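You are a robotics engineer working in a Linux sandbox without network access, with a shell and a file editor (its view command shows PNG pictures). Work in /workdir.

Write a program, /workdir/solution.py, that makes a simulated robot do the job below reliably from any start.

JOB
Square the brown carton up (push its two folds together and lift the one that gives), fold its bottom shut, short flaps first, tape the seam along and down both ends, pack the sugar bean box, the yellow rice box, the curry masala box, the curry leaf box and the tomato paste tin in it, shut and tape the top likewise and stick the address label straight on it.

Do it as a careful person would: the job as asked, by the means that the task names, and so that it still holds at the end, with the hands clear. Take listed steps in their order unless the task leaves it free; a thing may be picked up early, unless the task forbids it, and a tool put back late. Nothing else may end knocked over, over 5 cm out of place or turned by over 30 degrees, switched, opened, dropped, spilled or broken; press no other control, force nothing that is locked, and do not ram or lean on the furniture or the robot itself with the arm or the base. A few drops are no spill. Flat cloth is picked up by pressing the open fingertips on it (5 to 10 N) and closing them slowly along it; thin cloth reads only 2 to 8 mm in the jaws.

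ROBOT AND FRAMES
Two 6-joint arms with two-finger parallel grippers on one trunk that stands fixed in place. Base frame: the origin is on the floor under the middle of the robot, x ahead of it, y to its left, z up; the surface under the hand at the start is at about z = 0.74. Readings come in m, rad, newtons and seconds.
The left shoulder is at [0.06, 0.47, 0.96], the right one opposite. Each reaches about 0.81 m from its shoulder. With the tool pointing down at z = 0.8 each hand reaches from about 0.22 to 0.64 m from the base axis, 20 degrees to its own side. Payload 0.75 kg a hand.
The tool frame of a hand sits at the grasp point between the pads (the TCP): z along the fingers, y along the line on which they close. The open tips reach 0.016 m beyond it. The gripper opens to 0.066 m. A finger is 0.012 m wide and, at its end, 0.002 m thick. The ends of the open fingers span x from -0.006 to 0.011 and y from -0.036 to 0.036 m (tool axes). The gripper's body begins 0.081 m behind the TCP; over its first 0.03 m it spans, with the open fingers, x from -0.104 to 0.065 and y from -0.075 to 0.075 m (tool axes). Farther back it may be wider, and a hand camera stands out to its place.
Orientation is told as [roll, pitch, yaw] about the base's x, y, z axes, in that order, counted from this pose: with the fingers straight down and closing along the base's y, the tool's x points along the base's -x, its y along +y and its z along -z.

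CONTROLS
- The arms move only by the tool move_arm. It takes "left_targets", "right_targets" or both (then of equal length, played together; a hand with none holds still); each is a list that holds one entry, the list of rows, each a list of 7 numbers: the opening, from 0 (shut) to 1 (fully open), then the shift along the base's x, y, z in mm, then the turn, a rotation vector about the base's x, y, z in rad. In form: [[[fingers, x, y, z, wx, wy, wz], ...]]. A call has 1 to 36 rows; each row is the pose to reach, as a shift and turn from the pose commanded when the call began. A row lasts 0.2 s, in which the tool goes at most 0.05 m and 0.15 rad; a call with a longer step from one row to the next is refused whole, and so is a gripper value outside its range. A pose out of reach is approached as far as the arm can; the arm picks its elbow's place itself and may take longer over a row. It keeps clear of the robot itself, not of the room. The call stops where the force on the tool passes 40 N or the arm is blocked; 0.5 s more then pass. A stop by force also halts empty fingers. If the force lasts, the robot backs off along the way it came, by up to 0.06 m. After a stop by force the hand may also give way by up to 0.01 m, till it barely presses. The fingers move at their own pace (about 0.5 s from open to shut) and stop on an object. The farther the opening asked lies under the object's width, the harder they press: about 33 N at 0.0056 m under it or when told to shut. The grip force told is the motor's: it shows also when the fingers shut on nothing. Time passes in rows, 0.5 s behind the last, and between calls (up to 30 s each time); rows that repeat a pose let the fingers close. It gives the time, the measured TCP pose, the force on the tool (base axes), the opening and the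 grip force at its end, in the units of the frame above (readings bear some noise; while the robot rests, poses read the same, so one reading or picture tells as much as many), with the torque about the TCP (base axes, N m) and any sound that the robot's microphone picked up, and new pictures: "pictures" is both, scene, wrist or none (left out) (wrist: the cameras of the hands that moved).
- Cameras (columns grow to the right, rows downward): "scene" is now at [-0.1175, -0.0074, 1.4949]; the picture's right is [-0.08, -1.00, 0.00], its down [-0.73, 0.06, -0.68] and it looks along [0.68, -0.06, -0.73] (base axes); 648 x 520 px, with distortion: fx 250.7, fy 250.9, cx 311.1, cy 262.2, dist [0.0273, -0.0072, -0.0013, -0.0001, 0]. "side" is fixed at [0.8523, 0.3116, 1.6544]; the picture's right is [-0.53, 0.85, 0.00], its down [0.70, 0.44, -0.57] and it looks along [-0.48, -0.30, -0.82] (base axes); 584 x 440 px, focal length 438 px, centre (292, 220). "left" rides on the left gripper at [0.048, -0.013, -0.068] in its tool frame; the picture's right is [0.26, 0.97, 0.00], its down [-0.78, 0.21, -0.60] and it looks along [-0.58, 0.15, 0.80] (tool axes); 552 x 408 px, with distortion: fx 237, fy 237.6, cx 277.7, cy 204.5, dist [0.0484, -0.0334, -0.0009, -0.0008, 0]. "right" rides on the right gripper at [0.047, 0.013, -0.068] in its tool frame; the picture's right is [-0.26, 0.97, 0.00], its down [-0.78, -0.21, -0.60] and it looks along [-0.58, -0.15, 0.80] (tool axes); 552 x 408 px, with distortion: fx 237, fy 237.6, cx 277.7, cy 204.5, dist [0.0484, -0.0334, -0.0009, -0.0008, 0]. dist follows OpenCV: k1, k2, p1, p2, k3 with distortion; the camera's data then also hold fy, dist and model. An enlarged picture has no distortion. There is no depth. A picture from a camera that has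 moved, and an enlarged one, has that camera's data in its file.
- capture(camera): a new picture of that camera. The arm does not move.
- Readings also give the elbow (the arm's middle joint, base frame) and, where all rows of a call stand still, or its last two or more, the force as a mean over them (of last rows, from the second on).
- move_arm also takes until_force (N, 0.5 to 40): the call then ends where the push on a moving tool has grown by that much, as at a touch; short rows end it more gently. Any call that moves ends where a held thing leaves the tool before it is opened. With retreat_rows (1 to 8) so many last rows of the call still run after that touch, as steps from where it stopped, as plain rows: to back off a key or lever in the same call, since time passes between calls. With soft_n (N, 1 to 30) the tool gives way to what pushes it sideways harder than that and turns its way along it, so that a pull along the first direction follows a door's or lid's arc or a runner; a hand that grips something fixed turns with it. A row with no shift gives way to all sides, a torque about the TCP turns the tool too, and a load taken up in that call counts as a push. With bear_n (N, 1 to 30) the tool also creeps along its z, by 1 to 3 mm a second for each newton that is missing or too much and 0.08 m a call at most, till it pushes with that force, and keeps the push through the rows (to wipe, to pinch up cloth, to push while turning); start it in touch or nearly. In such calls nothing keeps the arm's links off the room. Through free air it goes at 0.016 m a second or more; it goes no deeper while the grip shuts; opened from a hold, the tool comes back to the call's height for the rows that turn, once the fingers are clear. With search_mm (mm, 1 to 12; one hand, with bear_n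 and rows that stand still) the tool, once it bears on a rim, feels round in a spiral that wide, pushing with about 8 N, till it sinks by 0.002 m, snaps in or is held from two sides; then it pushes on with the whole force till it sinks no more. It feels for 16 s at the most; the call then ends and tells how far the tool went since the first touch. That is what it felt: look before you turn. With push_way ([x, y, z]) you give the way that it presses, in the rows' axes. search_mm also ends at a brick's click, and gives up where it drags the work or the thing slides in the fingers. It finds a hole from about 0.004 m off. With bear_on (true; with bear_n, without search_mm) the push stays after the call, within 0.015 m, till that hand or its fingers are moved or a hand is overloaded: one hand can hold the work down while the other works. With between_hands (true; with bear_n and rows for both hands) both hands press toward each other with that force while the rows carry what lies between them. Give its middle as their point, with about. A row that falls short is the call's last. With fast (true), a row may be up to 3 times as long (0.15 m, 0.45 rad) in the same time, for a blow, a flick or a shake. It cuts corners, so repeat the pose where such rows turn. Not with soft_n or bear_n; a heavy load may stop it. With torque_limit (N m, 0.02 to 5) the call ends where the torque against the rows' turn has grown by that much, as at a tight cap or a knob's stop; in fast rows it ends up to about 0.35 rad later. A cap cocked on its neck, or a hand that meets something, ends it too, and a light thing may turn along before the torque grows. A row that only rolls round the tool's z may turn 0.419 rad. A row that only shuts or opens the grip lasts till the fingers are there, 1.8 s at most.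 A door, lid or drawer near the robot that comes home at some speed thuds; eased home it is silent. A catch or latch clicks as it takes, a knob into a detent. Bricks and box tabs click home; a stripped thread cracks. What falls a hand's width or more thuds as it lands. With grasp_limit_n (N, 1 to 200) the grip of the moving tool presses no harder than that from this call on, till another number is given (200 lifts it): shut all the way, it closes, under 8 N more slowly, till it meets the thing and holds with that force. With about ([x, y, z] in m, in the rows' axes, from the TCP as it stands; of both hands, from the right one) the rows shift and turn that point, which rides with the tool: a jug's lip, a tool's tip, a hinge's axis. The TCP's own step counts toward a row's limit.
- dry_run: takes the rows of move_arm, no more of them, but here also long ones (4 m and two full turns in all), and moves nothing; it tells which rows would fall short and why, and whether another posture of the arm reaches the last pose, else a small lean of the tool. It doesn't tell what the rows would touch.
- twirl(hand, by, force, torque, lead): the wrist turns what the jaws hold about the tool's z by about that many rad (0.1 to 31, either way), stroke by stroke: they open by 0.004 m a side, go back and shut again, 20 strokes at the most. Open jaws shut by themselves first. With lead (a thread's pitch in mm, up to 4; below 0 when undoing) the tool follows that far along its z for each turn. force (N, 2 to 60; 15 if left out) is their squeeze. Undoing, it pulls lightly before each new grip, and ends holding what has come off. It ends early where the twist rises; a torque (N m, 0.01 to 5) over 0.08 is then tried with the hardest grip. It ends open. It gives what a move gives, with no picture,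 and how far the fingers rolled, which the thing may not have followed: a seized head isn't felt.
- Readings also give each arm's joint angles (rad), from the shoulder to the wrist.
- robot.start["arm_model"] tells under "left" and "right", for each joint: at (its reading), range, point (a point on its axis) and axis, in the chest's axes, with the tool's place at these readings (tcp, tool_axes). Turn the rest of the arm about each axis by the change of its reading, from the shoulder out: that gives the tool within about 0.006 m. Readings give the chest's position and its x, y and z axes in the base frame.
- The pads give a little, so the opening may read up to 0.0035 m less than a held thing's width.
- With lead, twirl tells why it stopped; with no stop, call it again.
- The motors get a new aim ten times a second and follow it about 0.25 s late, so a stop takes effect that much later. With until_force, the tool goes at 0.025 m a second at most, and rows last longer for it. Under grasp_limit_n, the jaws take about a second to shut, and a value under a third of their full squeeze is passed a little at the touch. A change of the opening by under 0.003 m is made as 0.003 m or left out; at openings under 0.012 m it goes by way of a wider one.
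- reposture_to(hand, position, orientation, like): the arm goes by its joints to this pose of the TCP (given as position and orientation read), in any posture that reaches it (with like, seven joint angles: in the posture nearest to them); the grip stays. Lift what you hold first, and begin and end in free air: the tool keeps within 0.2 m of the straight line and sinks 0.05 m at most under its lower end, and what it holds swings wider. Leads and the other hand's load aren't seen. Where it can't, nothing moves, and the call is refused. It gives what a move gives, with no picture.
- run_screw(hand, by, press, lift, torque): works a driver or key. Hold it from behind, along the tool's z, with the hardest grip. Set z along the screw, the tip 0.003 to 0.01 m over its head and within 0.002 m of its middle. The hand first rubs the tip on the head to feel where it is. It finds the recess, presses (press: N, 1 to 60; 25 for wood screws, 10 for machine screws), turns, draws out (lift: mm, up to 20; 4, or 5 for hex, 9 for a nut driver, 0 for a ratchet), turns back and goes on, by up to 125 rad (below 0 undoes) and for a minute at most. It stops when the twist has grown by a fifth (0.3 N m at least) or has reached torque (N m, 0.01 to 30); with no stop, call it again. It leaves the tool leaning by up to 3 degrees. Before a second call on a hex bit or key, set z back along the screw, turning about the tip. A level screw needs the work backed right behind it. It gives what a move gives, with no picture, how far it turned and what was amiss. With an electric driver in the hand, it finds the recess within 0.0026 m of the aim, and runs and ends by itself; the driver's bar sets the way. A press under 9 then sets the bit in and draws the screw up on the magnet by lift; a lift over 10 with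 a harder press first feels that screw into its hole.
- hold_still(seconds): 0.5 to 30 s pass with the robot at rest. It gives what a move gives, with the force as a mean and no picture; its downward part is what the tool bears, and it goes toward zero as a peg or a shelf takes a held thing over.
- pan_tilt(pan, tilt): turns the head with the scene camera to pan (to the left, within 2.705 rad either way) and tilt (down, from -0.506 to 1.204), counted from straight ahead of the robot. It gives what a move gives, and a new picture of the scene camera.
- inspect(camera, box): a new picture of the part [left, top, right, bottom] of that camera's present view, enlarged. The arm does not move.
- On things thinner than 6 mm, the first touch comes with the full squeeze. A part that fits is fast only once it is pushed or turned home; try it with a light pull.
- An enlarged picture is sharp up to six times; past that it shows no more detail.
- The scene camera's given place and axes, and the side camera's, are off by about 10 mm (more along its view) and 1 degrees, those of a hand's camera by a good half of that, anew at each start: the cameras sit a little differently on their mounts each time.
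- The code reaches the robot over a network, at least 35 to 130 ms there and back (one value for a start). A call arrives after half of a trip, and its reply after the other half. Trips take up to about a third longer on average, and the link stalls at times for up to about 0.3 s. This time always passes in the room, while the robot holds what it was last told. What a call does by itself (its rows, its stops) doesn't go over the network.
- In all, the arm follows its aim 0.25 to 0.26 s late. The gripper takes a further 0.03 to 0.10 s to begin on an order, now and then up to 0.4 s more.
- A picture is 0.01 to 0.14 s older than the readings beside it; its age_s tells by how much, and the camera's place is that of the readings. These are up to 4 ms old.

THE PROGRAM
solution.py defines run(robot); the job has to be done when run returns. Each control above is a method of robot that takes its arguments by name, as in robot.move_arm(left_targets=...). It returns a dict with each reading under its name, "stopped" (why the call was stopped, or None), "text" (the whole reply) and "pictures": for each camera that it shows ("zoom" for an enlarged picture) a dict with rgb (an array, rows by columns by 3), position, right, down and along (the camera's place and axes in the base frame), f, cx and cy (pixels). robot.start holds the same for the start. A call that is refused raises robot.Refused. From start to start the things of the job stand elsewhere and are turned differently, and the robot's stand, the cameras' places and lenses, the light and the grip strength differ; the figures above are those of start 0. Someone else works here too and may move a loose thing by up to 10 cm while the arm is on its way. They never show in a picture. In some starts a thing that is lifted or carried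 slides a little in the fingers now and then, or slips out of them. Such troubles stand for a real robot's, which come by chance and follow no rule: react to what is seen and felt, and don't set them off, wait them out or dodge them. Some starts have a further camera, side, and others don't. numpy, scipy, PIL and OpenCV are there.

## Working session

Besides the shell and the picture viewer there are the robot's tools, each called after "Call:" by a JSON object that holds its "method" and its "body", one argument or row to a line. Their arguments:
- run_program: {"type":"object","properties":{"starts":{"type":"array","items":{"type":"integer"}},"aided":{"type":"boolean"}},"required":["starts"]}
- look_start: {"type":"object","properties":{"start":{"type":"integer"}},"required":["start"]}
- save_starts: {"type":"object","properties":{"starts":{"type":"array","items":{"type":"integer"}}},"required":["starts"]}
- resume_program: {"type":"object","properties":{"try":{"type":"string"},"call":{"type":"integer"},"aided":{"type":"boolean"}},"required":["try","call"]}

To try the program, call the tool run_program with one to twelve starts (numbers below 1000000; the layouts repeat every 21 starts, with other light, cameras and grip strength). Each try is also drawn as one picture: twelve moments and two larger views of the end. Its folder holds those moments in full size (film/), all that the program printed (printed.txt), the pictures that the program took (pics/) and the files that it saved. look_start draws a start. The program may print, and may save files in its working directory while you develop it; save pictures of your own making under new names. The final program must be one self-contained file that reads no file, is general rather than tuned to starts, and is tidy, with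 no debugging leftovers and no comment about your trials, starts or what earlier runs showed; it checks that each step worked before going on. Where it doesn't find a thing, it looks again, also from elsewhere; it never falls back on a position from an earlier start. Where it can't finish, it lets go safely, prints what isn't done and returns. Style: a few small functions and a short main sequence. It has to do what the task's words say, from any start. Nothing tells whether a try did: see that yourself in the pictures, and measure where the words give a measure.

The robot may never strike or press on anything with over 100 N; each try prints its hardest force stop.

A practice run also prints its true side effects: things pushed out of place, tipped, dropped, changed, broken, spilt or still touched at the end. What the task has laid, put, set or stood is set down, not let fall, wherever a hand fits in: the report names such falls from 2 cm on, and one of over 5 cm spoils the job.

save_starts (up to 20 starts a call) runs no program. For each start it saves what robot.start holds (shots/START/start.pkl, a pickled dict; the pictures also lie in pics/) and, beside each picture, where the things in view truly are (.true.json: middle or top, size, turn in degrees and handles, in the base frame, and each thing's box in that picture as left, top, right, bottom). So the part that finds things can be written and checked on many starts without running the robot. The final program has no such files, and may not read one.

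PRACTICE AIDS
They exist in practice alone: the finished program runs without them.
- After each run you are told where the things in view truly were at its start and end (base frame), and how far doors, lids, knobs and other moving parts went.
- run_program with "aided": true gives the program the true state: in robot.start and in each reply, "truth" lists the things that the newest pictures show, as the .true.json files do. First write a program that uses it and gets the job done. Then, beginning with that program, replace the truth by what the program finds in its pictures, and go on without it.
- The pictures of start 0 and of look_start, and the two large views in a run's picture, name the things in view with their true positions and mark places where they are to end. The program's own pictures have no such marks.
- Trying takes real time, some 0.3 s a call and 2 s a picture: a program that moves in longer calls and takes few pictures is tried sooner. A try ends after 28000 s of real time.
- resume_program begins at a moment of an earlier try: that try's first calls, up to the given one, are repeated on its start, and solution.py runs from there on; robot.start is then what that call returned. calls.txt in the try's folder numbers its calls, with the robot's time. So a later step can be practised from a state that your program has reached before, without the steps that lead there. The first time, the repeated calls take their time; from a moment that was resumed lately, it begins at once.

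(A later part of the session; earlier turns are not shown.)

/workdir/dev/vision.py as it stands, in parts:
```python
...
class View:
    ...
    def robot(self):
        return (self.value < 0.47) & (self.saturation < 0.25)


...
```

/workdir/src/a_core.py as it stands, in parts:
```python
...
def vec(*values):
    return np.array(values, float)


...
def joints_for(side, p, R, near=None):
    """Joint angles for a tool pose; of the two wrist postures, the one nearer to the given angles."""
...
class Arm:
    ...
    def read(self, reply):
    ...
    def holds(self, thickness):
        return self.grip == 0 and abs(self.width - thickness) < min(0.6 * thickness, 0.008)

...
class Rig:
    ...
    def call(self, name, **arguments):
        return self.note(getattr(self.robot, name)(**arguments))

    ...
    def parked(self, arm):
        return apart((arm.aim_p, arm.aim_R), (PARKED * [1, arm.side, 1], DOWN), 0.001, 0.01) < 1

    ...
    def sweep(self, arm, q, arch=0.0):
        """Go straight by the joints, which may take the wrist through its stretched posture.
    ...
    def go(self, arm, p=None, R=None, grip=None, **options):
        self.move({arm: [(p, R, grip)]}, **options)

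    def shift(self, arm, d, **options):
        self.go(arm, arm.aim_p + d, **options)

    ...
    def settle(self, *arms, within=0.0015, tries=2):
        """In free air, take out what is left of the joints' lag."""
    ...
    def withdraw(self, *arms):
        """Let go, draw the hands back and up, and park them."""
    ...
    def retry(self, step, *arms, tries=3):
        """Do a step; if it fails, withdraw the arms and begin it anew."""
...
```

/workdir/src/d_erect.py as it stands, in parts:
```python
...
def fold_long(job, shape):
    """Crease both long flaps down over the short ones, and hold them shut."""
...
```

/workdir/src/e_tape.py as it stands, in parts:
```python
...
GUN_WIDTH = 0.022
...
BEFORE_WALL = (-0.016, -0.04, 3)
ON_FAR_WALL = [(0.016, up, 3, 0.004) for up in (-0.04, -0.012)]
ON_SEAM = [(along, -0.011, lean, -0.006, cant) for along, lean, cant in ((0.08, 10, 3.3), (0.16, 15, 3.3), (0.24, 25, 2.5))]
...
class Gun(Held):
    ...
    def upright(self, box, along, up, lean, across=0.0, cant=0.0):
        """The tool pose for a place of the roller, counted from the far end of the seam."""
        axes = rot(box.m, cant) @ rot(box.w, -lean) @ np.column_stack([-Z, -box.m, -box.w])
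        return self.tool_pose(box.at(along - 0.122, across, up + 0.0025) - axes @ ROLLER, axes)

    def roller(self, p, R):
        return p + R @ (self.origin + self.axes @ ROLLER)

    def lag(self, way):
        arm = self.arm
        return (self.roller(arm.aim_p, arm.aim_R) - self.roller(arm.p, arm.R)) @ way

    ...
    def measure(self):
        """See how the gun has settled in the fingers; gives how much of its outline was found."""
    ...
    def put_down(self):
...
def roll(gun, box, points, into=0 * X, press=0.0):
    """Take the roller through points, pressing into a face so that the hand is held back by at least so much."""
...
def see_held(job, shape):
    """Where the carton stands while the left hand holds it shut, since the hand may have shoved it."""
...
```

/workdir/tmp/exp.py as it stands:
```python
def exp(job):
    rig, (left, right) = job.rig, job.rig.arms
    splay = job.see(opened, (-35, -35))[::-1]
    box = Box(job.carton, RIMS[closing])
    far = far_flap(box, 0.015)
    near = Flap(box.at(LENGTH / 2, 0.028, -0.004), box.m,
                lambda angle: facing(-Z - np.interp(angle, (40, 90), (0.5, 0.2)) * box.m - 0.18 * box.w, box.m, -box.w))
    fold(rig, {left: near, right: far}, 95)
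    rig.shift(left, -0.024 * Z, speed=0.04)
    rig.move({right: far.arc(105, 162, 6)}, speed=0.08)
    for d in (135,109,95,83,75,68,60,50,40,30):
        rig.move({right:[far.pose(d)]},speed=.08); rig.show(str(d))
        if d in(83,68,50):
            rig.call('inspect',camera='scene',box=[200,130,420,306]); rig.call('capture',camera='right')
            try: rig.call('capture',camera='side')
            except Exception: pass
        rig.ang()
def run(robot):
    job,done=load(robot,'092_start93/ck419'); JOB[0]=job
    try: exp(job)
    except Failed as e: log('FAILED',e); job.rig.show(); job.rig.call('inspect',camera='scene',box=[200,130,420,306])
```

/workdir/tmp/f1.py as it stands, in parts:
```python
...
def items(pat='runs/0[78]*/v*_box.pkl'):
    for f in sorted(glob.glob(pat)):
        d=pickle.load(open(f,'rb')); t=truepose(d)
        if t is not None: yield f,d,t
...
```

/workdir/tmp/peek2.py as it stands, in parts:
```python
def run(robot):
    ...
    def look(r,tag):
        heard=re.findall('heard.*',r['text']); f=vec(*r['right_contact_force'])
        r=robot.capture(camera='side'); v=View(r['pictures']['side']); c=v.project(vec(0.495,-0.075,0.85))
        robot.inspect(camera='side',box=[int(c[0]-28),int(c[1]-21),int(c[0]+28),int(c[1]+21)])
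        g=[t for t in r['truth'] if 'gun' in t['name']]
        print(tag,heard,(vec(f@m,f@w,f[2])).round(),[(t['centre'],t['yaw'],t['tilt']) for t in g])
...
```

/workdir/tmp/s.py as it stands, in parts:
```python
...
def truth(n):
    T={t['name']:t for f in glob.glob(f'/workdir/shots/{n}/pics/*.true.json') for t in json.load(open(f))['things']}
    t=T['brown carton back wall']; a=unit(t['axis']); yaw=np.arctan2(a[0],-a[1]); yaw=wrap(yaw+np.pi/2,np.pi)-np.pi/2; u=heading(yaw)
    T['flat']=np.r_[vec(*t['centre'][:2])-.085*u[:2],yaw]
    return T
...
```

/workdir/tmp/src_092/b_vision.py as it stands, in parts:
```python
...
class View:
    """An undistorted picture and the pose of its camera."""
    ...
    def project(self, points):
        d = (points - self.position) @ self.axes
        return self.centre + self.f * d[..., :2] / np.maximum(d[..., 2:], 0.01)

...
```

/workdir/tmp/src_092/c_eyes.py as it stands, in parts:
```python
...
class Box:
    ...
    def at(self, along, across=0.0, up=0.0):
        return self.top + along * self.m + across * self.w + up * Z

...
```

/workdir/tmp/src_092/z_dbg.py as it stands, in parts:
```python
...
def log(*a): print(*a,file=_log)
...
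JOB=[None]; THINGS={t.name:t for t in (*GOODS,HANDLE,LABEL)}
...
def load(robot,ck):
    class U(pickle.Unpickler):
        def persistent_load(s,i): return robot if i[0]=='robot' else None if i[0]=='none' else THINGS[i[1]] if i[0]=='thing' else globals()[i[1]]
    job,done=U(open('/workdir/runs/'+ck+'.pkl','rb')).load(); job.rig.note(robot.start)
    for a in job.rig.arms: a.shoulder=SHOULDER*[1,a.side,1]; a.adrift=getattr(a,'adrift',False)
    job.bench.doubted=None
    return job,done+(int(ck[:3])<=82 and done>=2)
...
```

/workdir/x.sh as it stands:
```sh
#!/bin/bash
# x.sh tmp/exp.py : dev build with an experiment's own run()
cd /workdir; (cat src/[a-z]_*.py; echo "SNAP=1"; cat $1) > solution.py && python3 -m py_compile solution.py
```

View /workdir/tmp/m.png

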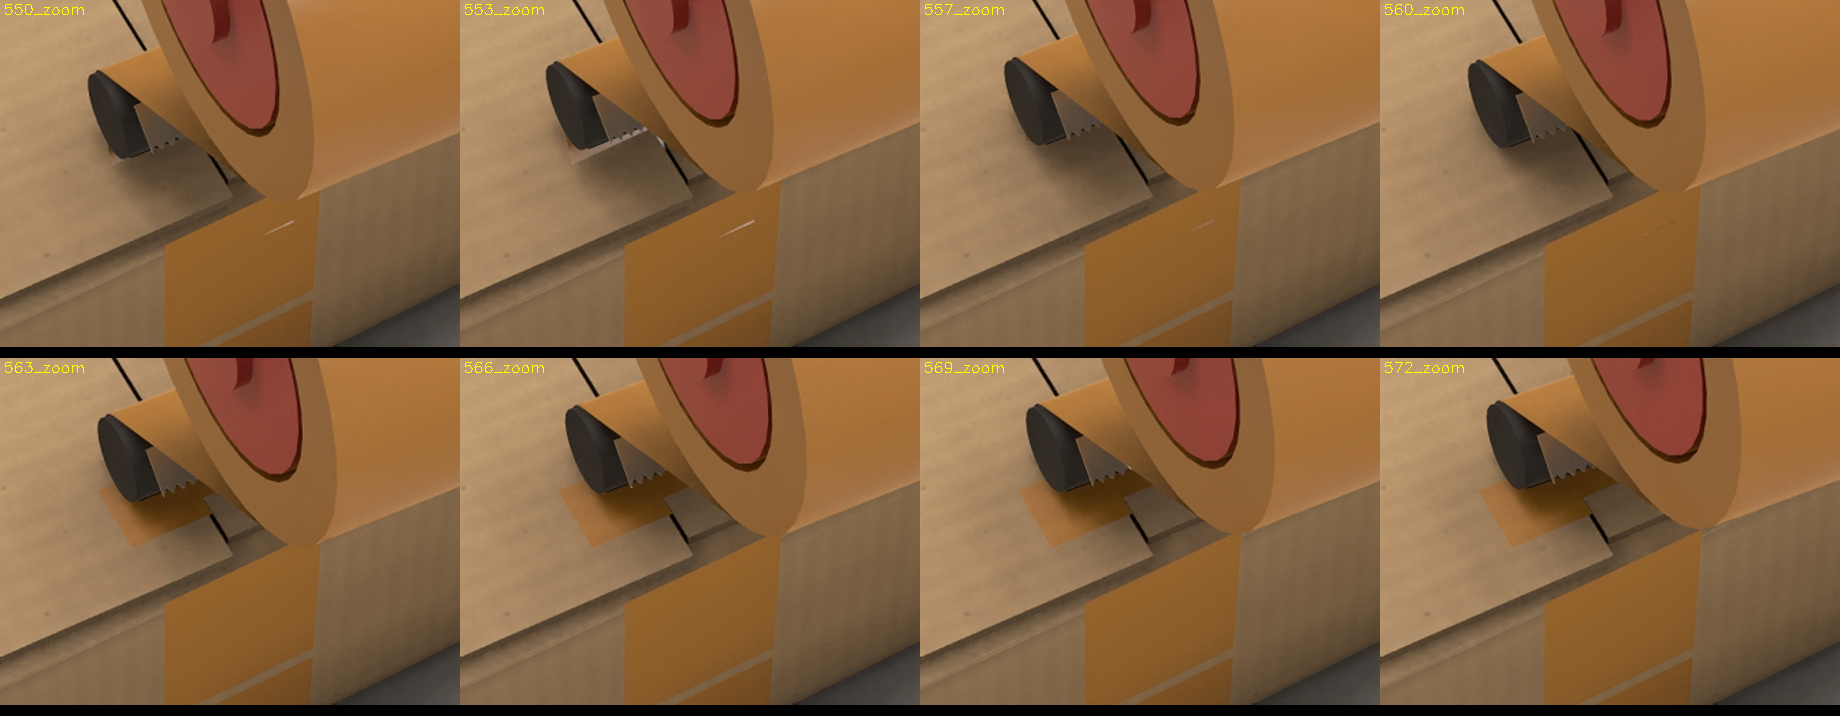

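```bash
cd /workdir; python3 - <<'EOF'
import json,glob
exec(open('/workdir/tmp/s.py').read())
T=truth(0)
for k,t in T.items():
    if 'gun' in k: print(t)
EOF
grep checkpoint runs/096_start102/log.txt runs/096_start105/log.txt runs/092_start90/log.txt | grep -E "shutting the top|short bottom"; grep -n "^GUN_RED\|^GUN_LEVEL" -A3 src/b_vision.py | head -12; sed -n '/^class Box/,/^def see_at_work/p' src/c_eyes.py
```

```text
runs/096_start102/log.txt:checkpoint 189 folding the short bottom flaps 280 cpu 13
runs/096_start102/log.txt:checkpoint 448 shutting the top 774 cpu 24
runs/096_start105/log.txt:checkpoint 228 folding the short bottom flaps 341 cpu 15
runs/096_start105/log.txt:checkpoint 503 shutting the top 853 cpu 26
runs/092_start90/log.txt:checkpoint 155 folding the short bottom flaps 236 cpu 11
runs/092_start90/log.txt:checkpoint 458 shutting the top 815 cpu 23
339:GUN_LEVEL = 0.029
340:GUN_RED = [block((-0.064, 0.064), (-0.0093, 0.0093), (-0.0147, 0.0147)), drum(0.124, 0.027, 0.0372, (0.024,))]
341-LABEL = Thing('address label', (0.114, 0.076, 0.001), (0, 181, -1, 0.25, 1.3), bridge=0.012)
342-FEEDER_TOP = 0.0745
343-
class Box:
    """Where the standing carton is: the middle of its rim, and its axes towards the near end (m) and the left side (w)."""

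    def __init__(self, pose, height):
        self.pose, self.top = pose[:3], vec(*pose[:2], TABLE + height)
        self.m = heading(pose[2])
        self.w = np.cross(self.m, Z)

    def at(self, along, across=0.0, up=0.0):
        return self.top + along * self.m + across * self.w + up * Z

    def lightness(self, view, along):
        """How light the darkest part of a patch on the seam is, against the near wall: level card is lighter, a gap darker."""
        def values(*spans):
            return sample(view.value, view.project(self.top + lattice(*spans, step=0.005) @ [self.m, self.w, Z]))

        wall = np.median(values((0.122, 0.122), (-0.06, 0.06), (-0.08, -0.02)))
        return np.percentile(values((along - 0.02, along + 0.02), (-0.035, 0.035), (0.002, 0.002)), 10) / wall


class Job:
    """The robot, and what it knows of the things of the job."""

    def __init__(self, robot):
        self.rig = Rig(robot)
        self.eyes = Eyes(self.rig)
        self.carton = self.bench = self.gun = None

    def see(self, shape, *angles, near=None):
        """Find the carton in a shape, trying each given set of its angles (degrees); gives the angles found."""
        near = self.carton[:3] if near is None else near
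        guesses = [np.r_[near, np.radians(degrees)] for degrees in angles or [()]]
        self.carton = self.eyes.seek('carton in the expected shape', lambda view, _: fit_carton(view, shape, guesses), 0.3,
                                     [np.concatenate(shape(guesses[0])).mean(0)])
        self.rig.ang()  #D
        return np.degrees(self.carton[3:])
```

```bash
cd /workdir; python3 - <<'EOF'
import pickle,glob
for f in sorted(glob.glob('runs/096_start102/v*gun.pkl'))[-1:]:
    d=pickle.load(open(f,'rb'))
    for t in d['truth']:
        if 'gun' in t['name'] or t['name']=='brown carton' or 'left wall' in t['name']: print(t)
    print(d['p'],d['R'],d['origin'],d['axes'])
EOF
```

```text
{'name': 'brown carton', 'centre': [0.359, -0.111, 0.792], 'size': [0.24, 0.101, 0.004], 'yaw': 159.0, 'tilt': 90, 'foot_top_z': [0.742, 0.843]}
{'name': 'red tape gun', 'centre': [0.572, -0.097, 0.949], 'size': [0.307, 0.125, 0.058], 'yaw': -32.0, 'tilt': 89, 'foot_top_z': [0.792, 1.105], 'handles': [[0.552, -0.088, 1.041]]}
[ 0.55354531 -0.08454531  0.9941477 ] [[-0.24827199 -0.93580364  0.250265  ]
 [-0.75247776  0.34900804  0.55854329]
 [-0.61003134 -0.0496482  -0.79082035]] [-0.02256448  0.00014969 -0.034514  ] [[ 6.16395014e-01 -6.11177570e-05  7.87437098e-01]
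 [ 2.27588437e-03 -9.99995682e-01 -1.85914694e-03]
 [ 7.87433811e-01  2.93808469e-03 -6.16392213e-01]]
```

```bash
cd /workdir; cat > tmp/edge_common.py <<'EOF'
def true_roller(rig,box):
    rig.call('capture',camera='scene'); t=rig.truth('gun'); c=rig.truth('brown carton back wall')
    if not t or not t.get('handles'): return None
    C,H=vec(*t['centre']),vec(*t['handles'][0]); v=C-H
    a=np.arctan2(-v@box.m,-v[2])-np.radians(11.2)
    d=-Z*np.cos(a)-box.m*np.sin(a); e=-box.m*np.cos(a)+Z*np.sin(a)
    r=C+0.143*d-0.0545*e-box.at(-.122,0,.0025)
    if c: r=r-((vec(*c['centre'])-box.top)@box.m)*box.m
    return np.round([1000*r@box.m,1000*r[2],np.degrees(a)])
def dbg_roll(gun,box,pt):
    B=np.array([box.m,box.w,Z]); r=gun.arm; rig=gun.rig; heard=' '.join(re.findall('heard: (.*)',rig.last['text']))
    log('  cmd',tuple(round(float(a)*1000) for a in pt[:2]),'model',(B@(gun.roller(r.p,r.R)-box.at(-.122,0,.0025))*1000).round(),'lag',(gun.lag(B.T)*1000).round(),'f',(B@r.force).round(),'true',true_roller(rig,box),heard)
def trials(robot,ck,shape,variants):
    job,done=load(robot,ck); JOB[0]=job; rig,gun=job.rig,job.gun
    if rig.parked(rig.left): fold_long(job,shape)
    box=see_held(job,shape); rig.retry(gun.take,rig.right)
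    if rig.left.lag(-Z)<.008: rig.shift(rig.left,-.016*Z,speed=.05)
    p,R=gun.upright(box,-.034,-.04,3)
    rig.sweep(gun.arm,joints_for(gun.arm.side,vec(p[0]-.05,p[1]-.17,max(p[2]+.04,1.08)),R)); gun.measure()
    for name,f in variants:
        box=see_held(job,shape)
        rig.go(gun.arm,*gun.upright(box,-.034,-.04,3),speed=.1,free=True); rig.settle(gun.arm); gun.measure(); rig.sounds=''
        log('=====',name)
        try: f(gun,box)
        except Failed as e: log('failed',e)
        log('   sounds',rig.sounds.replace('heard: ',' '))
        v=rig.call('capture',camera='scene')
        with contextlib.suppress(Exception):
            c=View(robot.capture(camera='side')['pictures']['side']).project(box.at(-.11)); robot.inspect(camera='side',box=[int(c[0]-32),int(c[1]-24),int(c[0]+32),int(c[1]+24)]); rig.n+=2
        for pt in ((.06,.03,10),(.06,.11,10),(-.05,.11,3),(-.05,-.04,3)): rig.go(gun.arm,*gun.upright(box,*pt),speed=.1)
EOF
cat > tmp/edge1.py <<'EOF'
def old(adv,land):
    def f(gun,box):
        roll(gun,box,[BEFORE_WALL]); roll(gun,box,ON_FAR_WALL,box.m,.021)
        wall=(gun.roller(gun.arm.p,gun.arm.R)-box.at(-.122))@box.m
        roll(gun,box,[(wall+.014,.001,5)])
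        for up in (.007,.012,.017,.022):
            roll(gun,box,[(wall+adv,up,8)])
            if up-gun.lag(Z)>.007 and gun.lag(box.m)<.006: break
        roll(gun,box,[(wall+land,*ON_SEAM[0][1:])],-Z,.017)
    return f
def run(robot):
    trials(robot,'096_start102/ck448',closing,[('old',old(.019,.03)),('far',old(.026,.037)),('near',old(.012,.02)),('farther',old(.033,.044)),('old',old(.019,.03))])
EOF
cat tmp/edge_common.py tmp/edge1.py > tmp/exp.py; ./x.sh tmp/exp.py
```

```text
(no output)
```

Call:
{"method": "resume_program", "body": {
  "try": "096_start102",
  "call": 448,
  "aided": true
}}

```text
start 102: the program crashed; ended at 821 s after 41 calls; force stops 2, the hardest at 40 N; side effects: pk carton back top is still touched; pk gun is still touched; picture: runs/100_start102/film.png
truly, at the start (base frame, m): brown carton middle [0.44, 0.067, 0.742], turned -79.0 degrees; sugar bean box middle [0.268, 0.264, 0.761], turned -16.0 degrees; brown carton inside top [0.396, 0.059, 0.828], turned -79.0 degrees; yellow rice box middle [0.428, 0.407, 0.761], turned -84.0 degrees; curry masala box middle [0.433, 0.28, 0.755], turned -14.0 degrees; curry leaf box middle [0.323, 0.384, 0.754], turned 66.0 degrees; tomato paste tin middle [0.246, -0.311, 0.759], turned -86.0 degrees; address label middle [0.666, 0.172, 0.815], turned -82.0 degrees; brown carton back bottom flap middle [0.381, -0.118, 0.752], turned to 0.0 degrees (shut 90.0, open 0.0); brown carton back wall middle [0.473, -0.099, 0.752], turned to 178.0 degrees (shut 90.0, open 0.0); brown carton front bottom flap middle [0.348, 0.049, 0.742], turned to 0.0 degrees (shut 90.0, open 0.0); brown carton left bottom flap middle [0.345, 0.084, 0.749], turned to 0.0 degrees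 (shut 90.0, open 0.0); brown carton left wall middle [0.433, 0.102, 0.749], turned to 2.0 degrees (shut 90.0, open 0.0); brown carton back top flap middle [0.565, -0.081, 0.752], turned to 0.0 degrees (shut 90.0, open 0.0); brown carton front top flap middle [0.532, 0.086, 0.742], turned to 0.0 degrees (shut 90.0, open 0.0); brown carton left top flap middle [0.521, 0.119, 0.749], turned to 0.0 degrees (shut 90.0, open 0.0)
truly, at the end (base frame, m): brown carton middle [0.359, -0.111, 0.792], turned 159.0 degrees; sugar bean box middle [0.321, -0.007, 0.768], turned -110.0 degrees; yellow rice box middle [0.39, -0.033, 0.764], turned -111.0 degrees; curry masala box middle [0.315, -0.005, 0.804], turned -109.0 degrees; curry leaf box middle [0.392, -0.002, 0.799], turned -110.0 degrees; address label middle [0.666, 0.172, 0.815], turned -82.0 degrees; brown carton right top flap middle [0.314, 0.001, 0.839], turned to 90.0 degrees (shut 90.0, open 0.0); brown carton right wall middle [0.273, 0.015, 0.792], turned to 87.8 degrees (shut 90.0, open 0.0); red tape gun middle [0.582, -0.108, 0.965], turned -127.0 degrees; brown carton back top flap middle [0.4, 0.013, 0.843], turned to 90.3 degrees (shut 90.0, open 0.0); brown carton front top flap middle [0.375, -0.07, 0.843], turned to 89.9 degrees (shut 90.0, open 0.0); brown carton back wall middle [0.415, 0.054, 0.792], turned to 92.2 degrees (shut 90.0, open 0.0); brown carton front bottom flap middle [0.375, -0.07, 0.742], turned to 90.0 degrees (shut 90.0, open 0.0); brown carton left top flap middle [0.46, -0.058, 0.839], turned to 90.4 degrees (shut 90.0, open 0.0); brown carton left bottom flap middle [0.46, -0.058, 0.745], turned to 89.7 degrees (shut 90.0, open 0.0); brown carton left wall middle [0.501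, -0.072, 0.792], turned to 87.8 degrees (shut 90.0, open 0.0)
truly, parts that move: brown carton back bottom flap turns from 90 (shut) to 0 (open) degrees: 0 at the start, -1.5 to 90.3 on the way, 90 at the end; brown carton back wall turns from 90 (shut) to 0 (open) degrees: 178 at the start, 45 to 178 on the way, 92.2 at the end; brown carton front bottom flap turns from 90 (shut) to 0 (open) degrees: 0 at the start, -0.9 to 90.1 on the way, 90 at the end; brown carton left bottom flap turns from 90 (shut) to 0 (open) degrees: 0 at the start, -4 to 149.4 on the way, 89.7 at the end; brown carton left wall turns from 90 (shut) to 0 (open) degrees: 2 at the start, 2 to 135 on the way, 87.8 at the end; brown carton back top flap turns from 90 (shut) to 0 (open) degrees: 0 at the start, -61.3 to 90.3 on the way, 90.3 at the end; brown carton front top flap turns from 90 (shut) to 0 (open) degrees: 0 at the start, -63.3 to 90.3 on the way, 89.9 at the end; brown carton left top flap turns from 90 (shut) to 0 (open) degrees: 0 at the start, 0 to 150.5 on the way, 90.4 at the end
Traceback (most recent call last):
  File "solution.py", line 2358, in run
    trials(robot,'096_start102/ck448',closing,[('old',old(.019,.03)),('far',old(.026,.037)),('near',old(.012,.02)),('farther',old(.033,.044)),('old',old(.019,.03))])
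    ~~~~~~^^^^^^^^^^^^^^^^^^^^^^^^^^^^^^^^^^^^^^^^^^^^^^^^^^^^^^^^^^^^^^^^^^^^^^^^^^^^^^^^^^^^^^^^^^^^^^^^^^^^^^^^^^^^^^^^^^^^^^^^^^^^^^^^^^^^^^^^^^^^^^^^^^^^^^^^^^^
  File "solution.py", line 2346, in trials
    for pt in ((.06,.03,10),(.06,.11,10),(-.05,.11,3),(-.05,-.04,3)): rig.go(gun.arm,*gun.upright(box,*pt),speed=.1)
                                                                      ~~~~~~^^^^^^^^^^^^^^^^^^^^^^^^^^^^^^^^^^^^^^^^
  File "solution.py", line 390, in go
    self.move({arm: [(p, R, grip)]}, **options)
    ~~~~~~~~~^^^^^^^^^^^^^^^^^^^^^^^^^^^^^^^^^^
  File "solution.py", line 368, in move
    self.play(rows, **options)
    ~~~~~~~~~^^^^^^^^^^^^^^^^^
  File "solution.py", line 344, in play
    raise Failed(reply['stopped'] or 'a pose was out of reach')
<run_path>.Failed: stopped in row 4 (right hand): the force on the tool passed its limit at 40 N (the readings are from after the stop); the commanded pose is now the measured one
```

```bash
cd /workdir; cut -c1-170 runs/100_start102/log.txt | tail -22; python3 mont.py 100_start102 'film/*.png' 4 400 >/dev/null
```

```text
[449]  fbf=90 ftf=90 kbf=90 ktf=90 kw=92 rbf=90 rtf=90 rw=88 ([0.359, -0.111, 0.792], 159.0, 90)
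gun lies [ 0.4114 -0.3333  0.3486] 1 home [ 0.4081 -0.3408  0.3826]
gun at hand [ 0.4114 -0.3333  0.3486] [ 0.4112 -0.3333  0.3465] 0.99
[455] gun [[0.49, -0.287, 0.769], 20.0, 0]
[457] pinch r p[ 0.451 -0.319  0.764] dp[2 1 1] dR[ 0.3 -0.3 -0.5] f[-5 -3  6] w0.0221 q[ 0.4  0.5  2.4 -3.   0.5 -0.1]
gun [-1.7  0.2  0.3] [-0.1 -2.4  0. ] 0.44
held [-1.  -0.2 -0.1] 0.68
[462]  ftf=89 kbf=90 ktf=90 kw=92 rbf=90 rtf=90 rw=88 ([0.359, -0.111, 0.792], 159.0, 90)
gun [ 2.2  0.1 -0.8] [ 0.   1.  -0.1] 0.8
===== old
  cmd (-16, -40) model [-16.  -1. -49.] lag [-0.  1.  9.] f [-7. 11. -3.] true [-13. -47.   2.] 
  cmd (16, -40) model [ -1.  -2. -48.] lag [17.  6.  8.] f [-11.  10.  -3.] true [-10. -46.   8.] rip
  cmd (16, -40) model [  4.  -1. -48.] lag [17.  5.  8.] f [-10.  10.  -4.] true [-11. -47.  10.] 
  cmd (16, -12) model [  5.  -2. -20.] lag [15.  6.  8.] f [-5.  1. -8.] true [-11. -20.  10.] rip
  cmd (19, 1) model [ 5. -6. -6.] lag [14.  6.  7.] f [-10.  10.  -2.] true [-10.  -6.  11.] 
  cmd (24, 7) model [11. -4.  3.] lag [13.  4.  4.] f [-9.  8. -1.] true [-6.  5. 15.] 
  cmd (24, 12) model [23. -1. 10.] lag [1. 1. 2.] f [-1.  0. -8.] true [28. 11.  6.] rip
  cmd (35, -11) model [25.  8.  8.] lag [ 10. -14. -19.] f [-2.  3. 14.] true [28. 10. 11.] 
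   sounds  rip rip rip
[484] slack right 0.023
[487]  text: ['heard: snap']
[489]  STOP stopped in row 4 (right hand): the force on the tool passed its limit at 40 N (the readings are from after the stop); the commande
```

View /workdir/tmp/m.png

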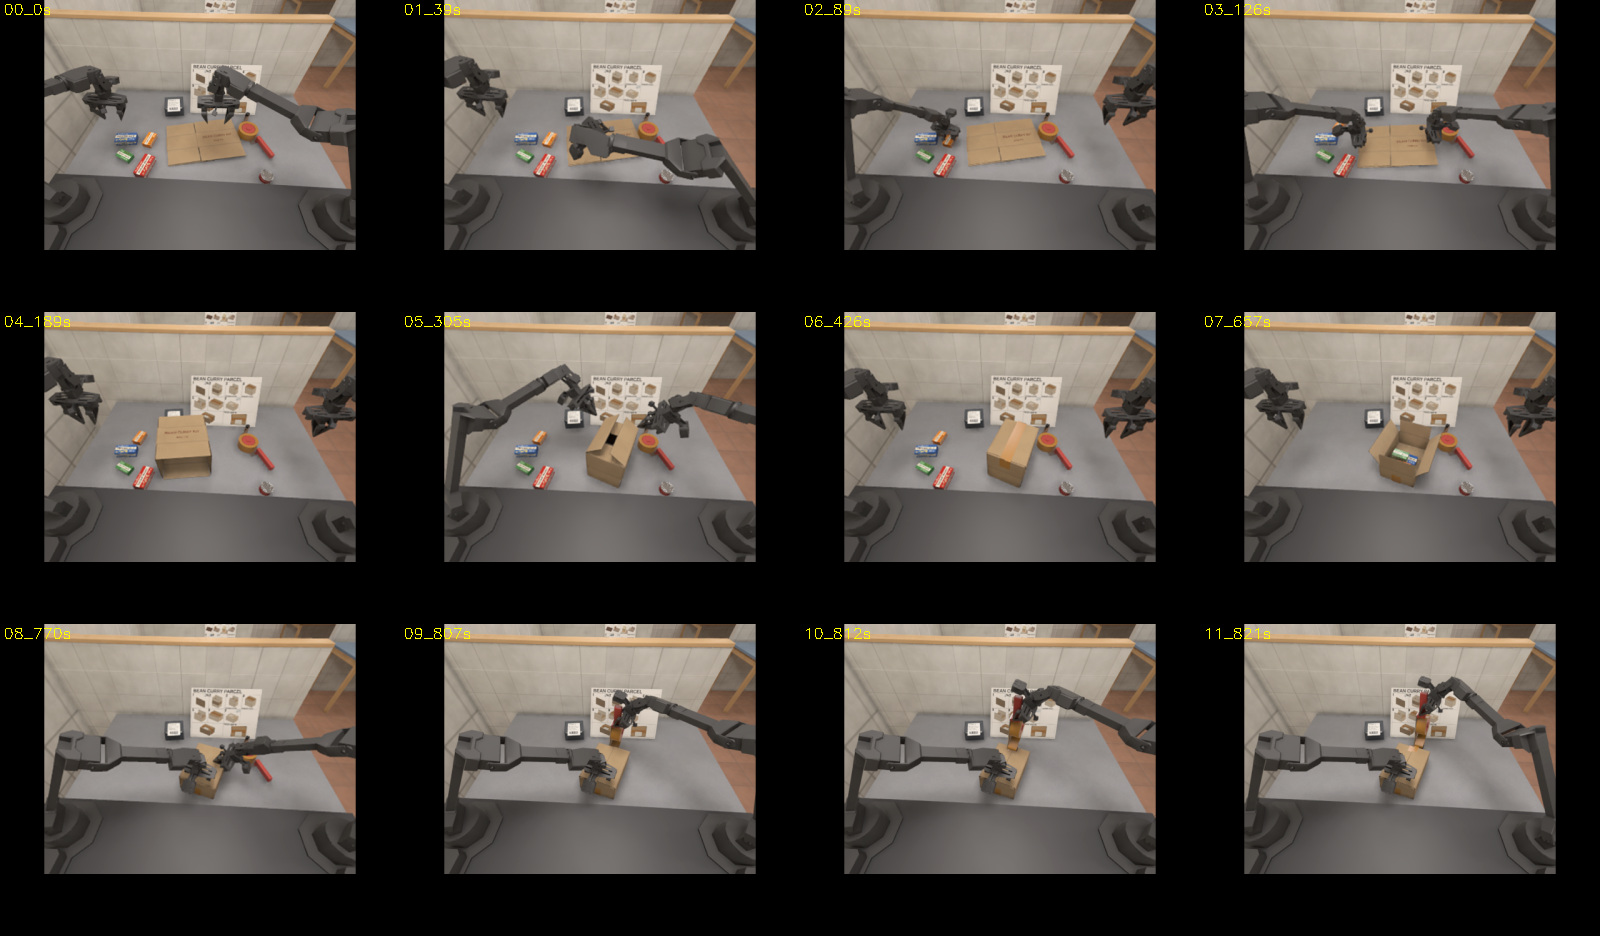

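```bash
cd /workdir; sed -i 's/(-.05,.11,3),(-.05,-.04,3)/(-.03,.11,3),(-.03,-.04,3)/' tmp/edge_common.py; cat > tmp/edge1.py <<'EOF'
def hover(land,up=.017):
    def f(gun,box):
        roll(gun,box,[BEFORE_WALL]); roll(gun,box,ON_FAR_WALL,box.m,.021)
        wall=(gun.roller(gun.arm.p,gun.arm.R)-box.at(-.122))@box.m; hang=np.clip(gun.lag(Z),0,.01)
        roll(gun,box,[(wall+.016,hang-.003,4),(land+max(wall,0)/2,up+hang/2,8)])
        roll(gun,box,[(land+max(wall,0)/2+.011,*ON_SEAM[0][1:]),(.05,*ON_SEAM[0][1:])],-Z,.017)
    return f
def run(robot):
    trials(robot,'096_start102/ck448',closing,[(x,hover(x)) for x in (.008,.016,.024,.032,.040,.002)])
EOF
cat tmp/edge_common.py tmp/edge1.py > tmp/exp.py; ./x.sh tmp/exp.py
```

```text
(no output)
```

Call:
{"method": "resume_program", "body": {
  "try": "096_start102",
  "call": 448,
  "aided": true
}}

```text
start 102: the program ran to its end; ended at 880 s after 107 calls; force stops 0; side effects: pk carton back top is still touched; pk carton front top is still touched; picture: runs/101_start102/film.png
truly, at the start (base frame, m): brown carton middle [0.44, 0.067, 0.742], turned -79.0 degrees; sugar bean box middle [0.268, 0.264, 0.761], turned -16.0 degrees; brown carton inside top [0.396, 0.059, 0.828], turned -79.0 degrees; yellow rice box middle [0.428, 0.407, 0.761], turned -84.0 degrees; curry masala box middle [0.433, 0.28, 0.755], turned -14.0 degrees; curry leaf box middle [0.323, 0.384, 0.754], turned 66.0 degrees; tomato paste tin middle [0.246, -0.311, 0.759], turned -86.0 degrees; address label middle [0.666, 0.172, 0.815], turned -82.0 degrees; brown carton back bottom flap middle [0.381, -0.118, 0.752], turned to 0.0 degrees (shut 90.0, open 0.0); brown carton back wall middle [0.473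, -0.099, 0.752], turned to 178.0 degrees (shut 90.0, open 0.0); brown carton front bottom flap middle [0.348, 0.049, 0.742], turned to 0.0 degrees (shut 90.0, open 0.0); brown carton left bottom flap middle [0.345, 0.084, 0.749], turned to 0.0 degrees (shut 90.0, open 0.0); brown carton left wall middle [0.433, 0.102, 0.749], turned to 2.0 degrees (shut 90.0, open 0.0); brown carton back top flap middle [0.565, -0.081, 0.752], turned to 0.0 degrees (shut 90.0, open 0.0); brown carton front top flap middle [0.532, 0.086, 0.742], turned to 0.0 degrees (shut 90.0, open 0.0); brown carton left top flap middle [0.521, 0.119, 0.749], turned to 0.0 degrees (shut 90.0, open 0.0)
truly, at the end (base frame, m): brown carton middle [0.359, -0.111, 0.792], turned 159.0 degrees; curry leaf box middle [0.392, -0.002, 0.799], turned -110.0 degrees; address label middle [0.666, 0.172, 0.815], turned -82.0 degrees; brown carton right top flap middle [0.314, 0.001, 0.839], turned to 89.6 degrees (shut 90.0, open 0.0); brown carton right wall middle [0.273, 0.015, 0.792], turned to 87.8 degrees (shut 90.0, open 0.0); brown carton back top flap middle [0.4, 0.013, 0.847], turned to 85.1 degrees (shut 90.0, open 0.0); brown carton front top flap middle [0.374, -0.071, 0.849], turned to 81.8 degrees (shut 90.0, open 0.0); brown carton back wall middle [0.415, 0.054, 0.792], turned to 92.2 degrees (shut 90.0, open 0.0); brown carton left top flap middle [0.46, -0.058, 0.839], turned to 90.4 degrees (shut 90.0, open 0.0); brown carton left bottom flap middle [0.46, -0.058, 0.745], turned to 89.7 degrees (shut 90.0, open 0.0); brown carton left wall middle [0.501, -0.072, 0.792], turned to 87.8 degrees (shut 90.0, open 0.0); red tape gun middle [0.681, 0.04, 0.805], turned -109.0 degrees; leaflet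 middle [0.794, -0.14, 0.873], turned -94.0 degrees; label feeder middle [0.692, 0.176, 0.777], turned -82.0 degrees
truly, parts that move: brown carton back bottom flap turns from 90 (shut) to 0 (open) degrees: 0 at the start, 0 to 0 on the way, 0 at the end; brown carton back wall turns from 90 (shut) to 0 (open) degrees: 178 at the start, 92.2 to 178 on the way, 92.2 at the end; brown carton front bottom flap turns from 90 (shut) to 0 (open) degrees: 0 at the start, 0 to 0 on the way, 0 at the end; brown carton left bottom flap turns from 90 (shut) to 0 (open) degrees: 0 at the start, 0 to 89.7 on the way, 89.7 at the end; brown carton left wall turns from 90 (shut) to 0 (open) degrees: 2 at the start, 2 to 87.8 on the way, 87.8 at the end; brown carton back top flap turns from 90 (shut) to 0 (open) degrees: 0 at the start, 0 to 90.3 on the way, 85.1 at the end; brown carton front top flap turns from 90 (shut) to 0 (open) degrees: 0 at the start, 0 to 89.5 on the way, 81.8 at the end; brown carton left top flap turns from 90 (shut) to 0 (open) degrees: 0 at the start, 0 to 90.4 on the way, 90.4 at the end
```

```bash
cd /workdir; grep -v "^held\|kbf\|slack\|ftf" runs/101_start102/log.txt | cut -c1-150 | head -50
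```

```text
gun lies [ 0.4113 -0.3333  0.3486] 1 home [ 0.4081 -0.3408  0.3826]
[450] gun [[0.49, -0.287, 0.769], 20.0, 0]
gun at hand [ 0.4113 -0.3333  0.3486] [ 0.4112 -0.3332  0.3462] 0.97
[455] gun [[0.49, -0.287, 0.769], 20.0, 0]
[457] pinch r p[ 0.451 -0.319  0.763] dp[2 1 0] dR[ 0.5 -0.3 -0.1] f[-3 -1  4] w0.0221 q[ 0.4  0.5  2.4 -3.   0.5 -0.1]
gun [-1.5 -0.1 -0.4] [-0.   2.6  0. ] 0.12
gun [-2.4 -0.3 -0.8] [-0.   0.8  0. ] 0.15
===== 0.008
  cmd (-16, -40) model [-15.  -2. -48.] lag [-1.  2.  8.] f [-9. 10. -4.] true [-10. -40.   2.] 
  cmd (16, -40) model [  5.  -0. -46.] lag [11.  4.  6.] f [-9.  9. -4.] true [-12. -46.  10.] 
  cmd (16, -40) model [ 13.  -1. -46.] lag [13.  5.  6.] f [-10.   9.  -4.] true [-11. -47.  13.] 
[473]  STOP stopped in row 5 (right hand): the held thing left the tool; the commanded pose is now the measured one
failed stopped in row 5 (right hand): the held thing left the tool; the commanded pose is now the measured one
   sounds 
gun [0. 0. 0.] [0. 0. 0.] 0.0
===== 0.016
  cmd (-16, -40) model [-16.  -0. -44.] lag [-0.  0.  4.] f [-7.  8.  1.] true [ -69. -179.   -3.] 
  cmd (16, -40) model [ 17.   4. -43.] lag [-1.  0.  3.] f [-6.  8. -1.] true [ -69. -179.   -3.] 
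failed the roller does not bear on the carton
   sounds 
gun [0. 0. 0.] [0. 0. 0.] 0.0
===== 0.024
  cmd (-16, -40) model [-14.   0. -44.] lag [-2. -0.  4.] f [-7.  9. -0.] true [ -69. -179.   -3.] 
  cmd (16, -40) model [ 16.   5. -43.] lag [-0. -1.  3.] f [-7.  8.  1.] true [ -69. -179.   -3.] 
failed the roller does not bear on the carton
   sounds 
gun [0. 0. 0.] [0. 0. 0.] 0.0
===== 0.032
  cmd (-16, -40) model [-14.   0. -44.] lag [-2. -0.  4.] f [-6.  7.  0.] true [ -69. -179.   -3.] 
  cmd (16, -40) model [ 16.   4. -45.] lag [-0. -0.  5.] f [-6.  8.  0.] true [ -69. -179.   -3.] 
failed the roller does not bear on the carton
   sounds 
gun [0. 0. 0.] [0. 0. 0.] 0.0
===== 0.04
  cmd (-16, -40) model [-14.   1. -43.] lag [-2. -1.  3.] f [-7.  7.  0.] true [ -69. -179.   -3.] 
  cmd (16, -40) model [ 17.   4. -42.] lag [-1. -0.  2.] f [-6.  8.  0.] true [ -69. -179.   -3.] 
failed the roller does not bear on the carton
   sounds 
gun [0. 0. 0.] [0. 0. 0.] 0.0
===== 0.002
  cmd (-16, -40) model [-14.  -0. -44.] lag [-2.  0.  4.] f [-7.  8.  1.] true [ -69. -179.   -3.] 
  cmd (16, -40) model [ 17.   2. -44.] lag [-1.  2.  4.] f [-7.  8.  0.] true [ -69. -179.   -3.] 
failed the roller does not bear on the carton
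   sounds 
```

```bash
cd /workdir; python3 - <<'EOF'
s=open('tmp/edge_common.py').read()
a=s.index("    box=see_held(job,shape); rig.retry"); b=s.index("        log('=====',name)")
s=s[:a]+'''    def ready():
        for _ in range(3):
            box=see_held(job,shape)
            if not rig.right.holds(GUN_WIDTH):
                rig.withdraw(rig.right); rig.retry(gun.take,rig.right)
                if rig.left.lag(-Z)<.008: rig.shift(rig.left,-.016*Z,speed=.05)
                p,R=gun.upright(box,-.034,-.04,3)
                rig.sweep(gun.arm,joints_for(gun.arm.side,vec(p[0]-.05,p[1]-.17,max(p[2]+.04,1.08)),R)); gun.measure()
            rig.go(gun.arm,*gun.upright(box,-.034,-.04,3),speed=.1,free=True); rig.settle(gun.arm); rig.sounds=''
            if gun.measure()>.3: return box
            log('bad grip',true_roller(rig,box),rig.truth('gun'))
            rig.shift(gun.arm,-.15*box.w); rig.go(gun.arm,vec(.36,-.28,1.17),gun.upright(box,0,0,3)[1]); gun.put_down()
    for name,f in variants:
        box=ready()
'''+s[b:]
open('tmp/edge_common.py','w').write(s)
EOF
cat tmp/edge_common.py tmp/edge1.py > tmp/exp.py; ./x.sh tmp/exp.py; python3 mont.py 101_start102 './gun46*.png' 2 600 >/dev/null; ls runs/101_start102/*.png | head
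```

```text
runs/101_start102/film.png
runs/101_start102/gun461.png
runs/101_start102/gun466.png
runs/101_start102/gun485.png
runs/101_start102/gun499.png
runs/101_start102/gun513.png
runs/101_start102/gun528.png
runs/101_start102/gun544.png
```

View /workdir/tmp/m.png

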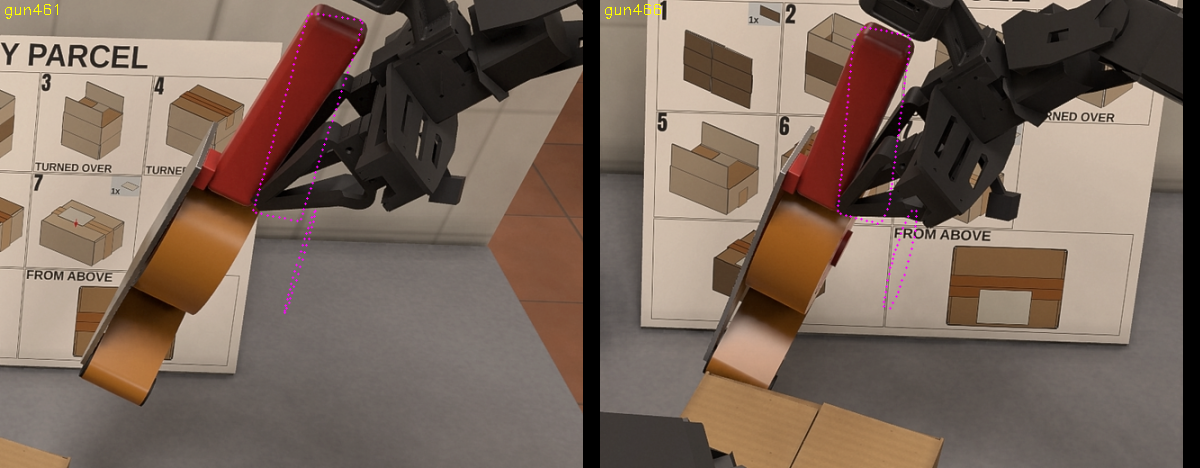

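```bash
cd /workdir; cat runs/09[0126]_*/log.txt runs/08[5-9]_*/log.txt | grep -E "^gun \[" | awk '{print $NF}' | paste - - | sort -n | head -14 | tr '\n' ';'; echo; cat runs/09[0126]_*/log.txt runs/08[5-9]_*/log.txt | grep -cE "^gun \["; cat runs/09[0126]_*/log.txt runs/08[5-9]_*/log.txt | grep -E "TROUBLE" | sed 's/^\[[0-9]*\] TROUBLE //; s/ [a-z_]*:[0-9]*//g; s/(the readings.*//; s/row [0-9]*//' | sort | uniq -c | sort -rn | head -30
```

```text
0.28	0.82;0.32	0.53;0.33	0.69;0.34	0.61;0.34	0.66;0.34	0.81;0.34	0.82;0.34	0.85;0.35	0.53;0.35	0.57;0.35	0.59;0.35	0.65;0.35	0.7;0.35	0.76;
158
      5 the yellow rice box was not where it had been seen
      5 stopped in  (right hand): the force on the tool passed its limit at 40 N 
      4 the yellow rice box was not found
      4 the short flaps sprang back
      4 the carton did not open
      4 stopped in  (right hand): the arm was blocked; the commanded pose is now the measured one
      3 the tomato paste tin was not found
      3 the tape did not take hold
      3 the sugar bean box was not where it had been seen
      3 the right hand cannot reach [0.57 0.   0.81]
      3 the right hand cannot reach [ 0.57 -0.01  0.81]
      3 the address label was not found
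      3 a pose was out of reach
      2 the tape does not run down both ends
      2 the right hand cannot reach [ 0.57 -0.02  0.81]
      2 the left hand cannot reach [0.52 0.13 0.93]
      2 the left hand cannot reach [0.47 0.08 0.93]
      2 the curry masala box was not where it had been seen
      2 the curry leaf box was not where it had been seen
      2 stopped in  (right hand): the held thing left the tool; the commanded pose is now the measured one
      2 stopped in  (left hand): the force on the tool passed its limit at 48 N 
      1 there is no room to put the sugar bean box in
      1 there is no room to put the curry masala box in
      1 the tomato paste tin was not where it had been seen
      1 the tape does not hold the flaps
      1 the roller did not get over the edge
      1 the right hand cannot reach [ 0.4  -0.09  1.  ]
      1 the left hand cannot reach [0.51 0.1  0.93]
      1 the left hand cannot reach [0.5  0.11 0.93]
      1 the left hand cannot reach [ 0.3  -0.07  1.02]
```

Call:
{"method": "resume_program", "body": {
  "try": "096_start102",
  "call": 448,
  "aided": true
}}

```text
start 102: the program crashed; ended at 849 s after 73 calls; force stops 0; side effects: pk carton back top is still touched; pk gun is still touched; picture: runs/102_start102/film.png
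truly, at the start (base frame, m): brown carton middle [0.44, 0.067, 0.742], turned -79.0 degrees; sugar bean box middle [0.268, 0.264, 0.761], turned -16.0 degrees; brown carton inside top [0.396, 0.059, 0.828], turned -79.0 degrees; yellow rice box middle [0.428, 0.407, 0.761], turned -84.0 degrees; curry masala box middle [0.433, 0.28, 0.755], turned -14.0 degrees; curry leaf box middle [0.323, 0.384, 0.754], turned 66.0 degrees; tomato paste tin middle [0.246, -0.311, 0.759], turned -86.0 degrees; address label middle [0.666, 0.172, 0.815], turned -82.0 degrees; brown carton back bottom flap middle [0.381, -0.118, 0.752], turned to 0.0 degrees (shut 90.0, open 0.0); brown carton back wall middle [0.473, -0.099, 0.752], turned to 178.0 degrees (shut 90.0, open 0.0); brown carton front bottom flap middle [0.348, 0.049, 0.742], turned to 0.0 degrees (shut 90.0, open 0.0); brown carton left bottom flap middle [0.345, 0.084, 0.749], turned to 0.0 degrees (shut 90.0, open 0.0); brown carton left wall middle [0.433, 0.102, 0.749], turned to 2.0 degrees (shut 90.0, open 0.0); brown carton back top flap middle [0.565, -0.081, 0.752], turned to 0.0 degrees (shut 90.0, open 0.0); brown carton front top flap middle [0.532, 0.086, 0.742], turned to 0.0 degrees (shut 90.0, open 0.0); brown carton left top flap middle [0.521, 0.119, 0.749], turned to 0.0 degrees (shut 90.0, open 0.0)
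truly, at the end (base frame, m): brown carton middle [0.359, -0.111, 0.792], turned 159.0 degrees; curry leaf box middle [0.392, -0.002, 0.799], turned -110.0 degrees; address label middle [0.666, 0.172, 0.815], turned -82.0 degrees; brown carton right top flap middle [0.314, 0.001, 0.839], turned to 90.0 degrees (shut 90.0, open 0.0); brown carton right wall middle [0.273, 0.015, 0.792], turned to 87.9 degrees (shut 90.0, open 0.0); red tape gun middle [0.568, -0.099, 0.971], turned -125.0 degrees; brown carton back top flap middle [0.4, 0.013, 0.843], turned to 90.3 degrees (shut 90.0, open 0.0); brown carton front top flap middle [0.375, -0.07, 0.843], turned to 90.2 degrees (shut 90.0, open 0.0); brown carton back wall middle [0.415, 0.054, 0.792], turned to 92.1 degrees (shut 90.0, open 0.0); brown carton left top flap middle [0.46, -0.058, 0.839], turned to 90.4 degrees (shut 90.0, open 0.0); brown carton left bottom flap middle [0.46, -0.058, 0.745], turned to 89.7 degrees (shut 90.0, open 0.0); brown carton left wall middle [0.501, -0.072, 0.792], turned to 87.9 degrees (shut 90.0, open 0.0); leaflet middle [0.775, -0.138, 0.873], turned -90.0 degrees; label feeder middle [0.692, 0.176, 0.777], turned -82.0 degrees
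truly, parts that move: brown carton back bottom flap turns from 90 (shut) to 0 (open) degrees: 0 at the start, 0 to 0 on the way, 0 at the end; brown carton back wall turns from 90 (shut) to 0 (open) degrees: 178 at the start, 92.1 to 178 on the way, 92.1 at the end; brown carton front bottom flap turns from 90 (shut) to 0 (open) degrees: 0 at the start, 0 to 0 on the way, 0 at the end; brown carton left bottom flap turns from 90 (shut) to 0 (open) degrees: 0 at the start, 0 to 89.7 on the way, 89.7 at the end; brown carton left wall turns from 90 (shut) to 0 (open) degrees: 2 at the start, 2 to 87.9 on the way, 87.9 at the end; brown carton back top flap turns from 90 (shut) to 0 (open) degrees: 0 at the start, 0 to 90.3 on the way, 90.3 at the end; brown carton front top flap turns from 90 (shut) to 0 (open) degrees: 0 at the start, 0 to 90.3 on the way, 90.2 at the end; brown carton left top flap turns from 90 (shut) to 0 (open) degrees: 0 at the start, 0 to 90.5 on the way, 90.4 at the end
Traceback (most recent call last):
  File "solution.py", line 2362, in run
    trials(robot,'096_start102/ck448',closing,[(x,hover(x)) for x in (.008,.016,.024,.032,.040,.002)])
    ~~~~~~^^^^^^^^^^^^^^^^^^^^^^^^^^^^^^^^^^^^^^^^^^^^^^^^^^^^^^^^^^^^^^^^^^^^^^^^^^^^^^^^^^^^^^^^^^^^
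  File "solution.py", line 2353, in trials
    for pt in ((.06,.03,10),(.06,.11,10),(-.03,.11,3),(-.03,-.04,3)): rig.go(gun.arm,*gun.upright(box,*pt),speed=.1)
                                                                      ~~~~~~^^^^^^^^^^^^^^^^^^^^^^^^^^^^^^^^^^^^^^^^
  File "solution.py", line 390, in go
    self.move({arm: [(p, R, grip)]}, **options)
    ~~~~~~~~~^^^^^^^^^^^^^^^^^^^^^^^^^^^^^^^^^^
  File "solution.py", line 368, in move
    self.play(rows, **options)
    ~~~~~~~~~^^^^^^^^^^^^^^^^^
  File "solution.py", line 344, in play
    raise Failed(reply['stopped'] or 'a pose was out of reach')
<run_path>.Failed: stopped in row 5 (right hand): the arm was blocked; the commanded pose is now the measured one
```

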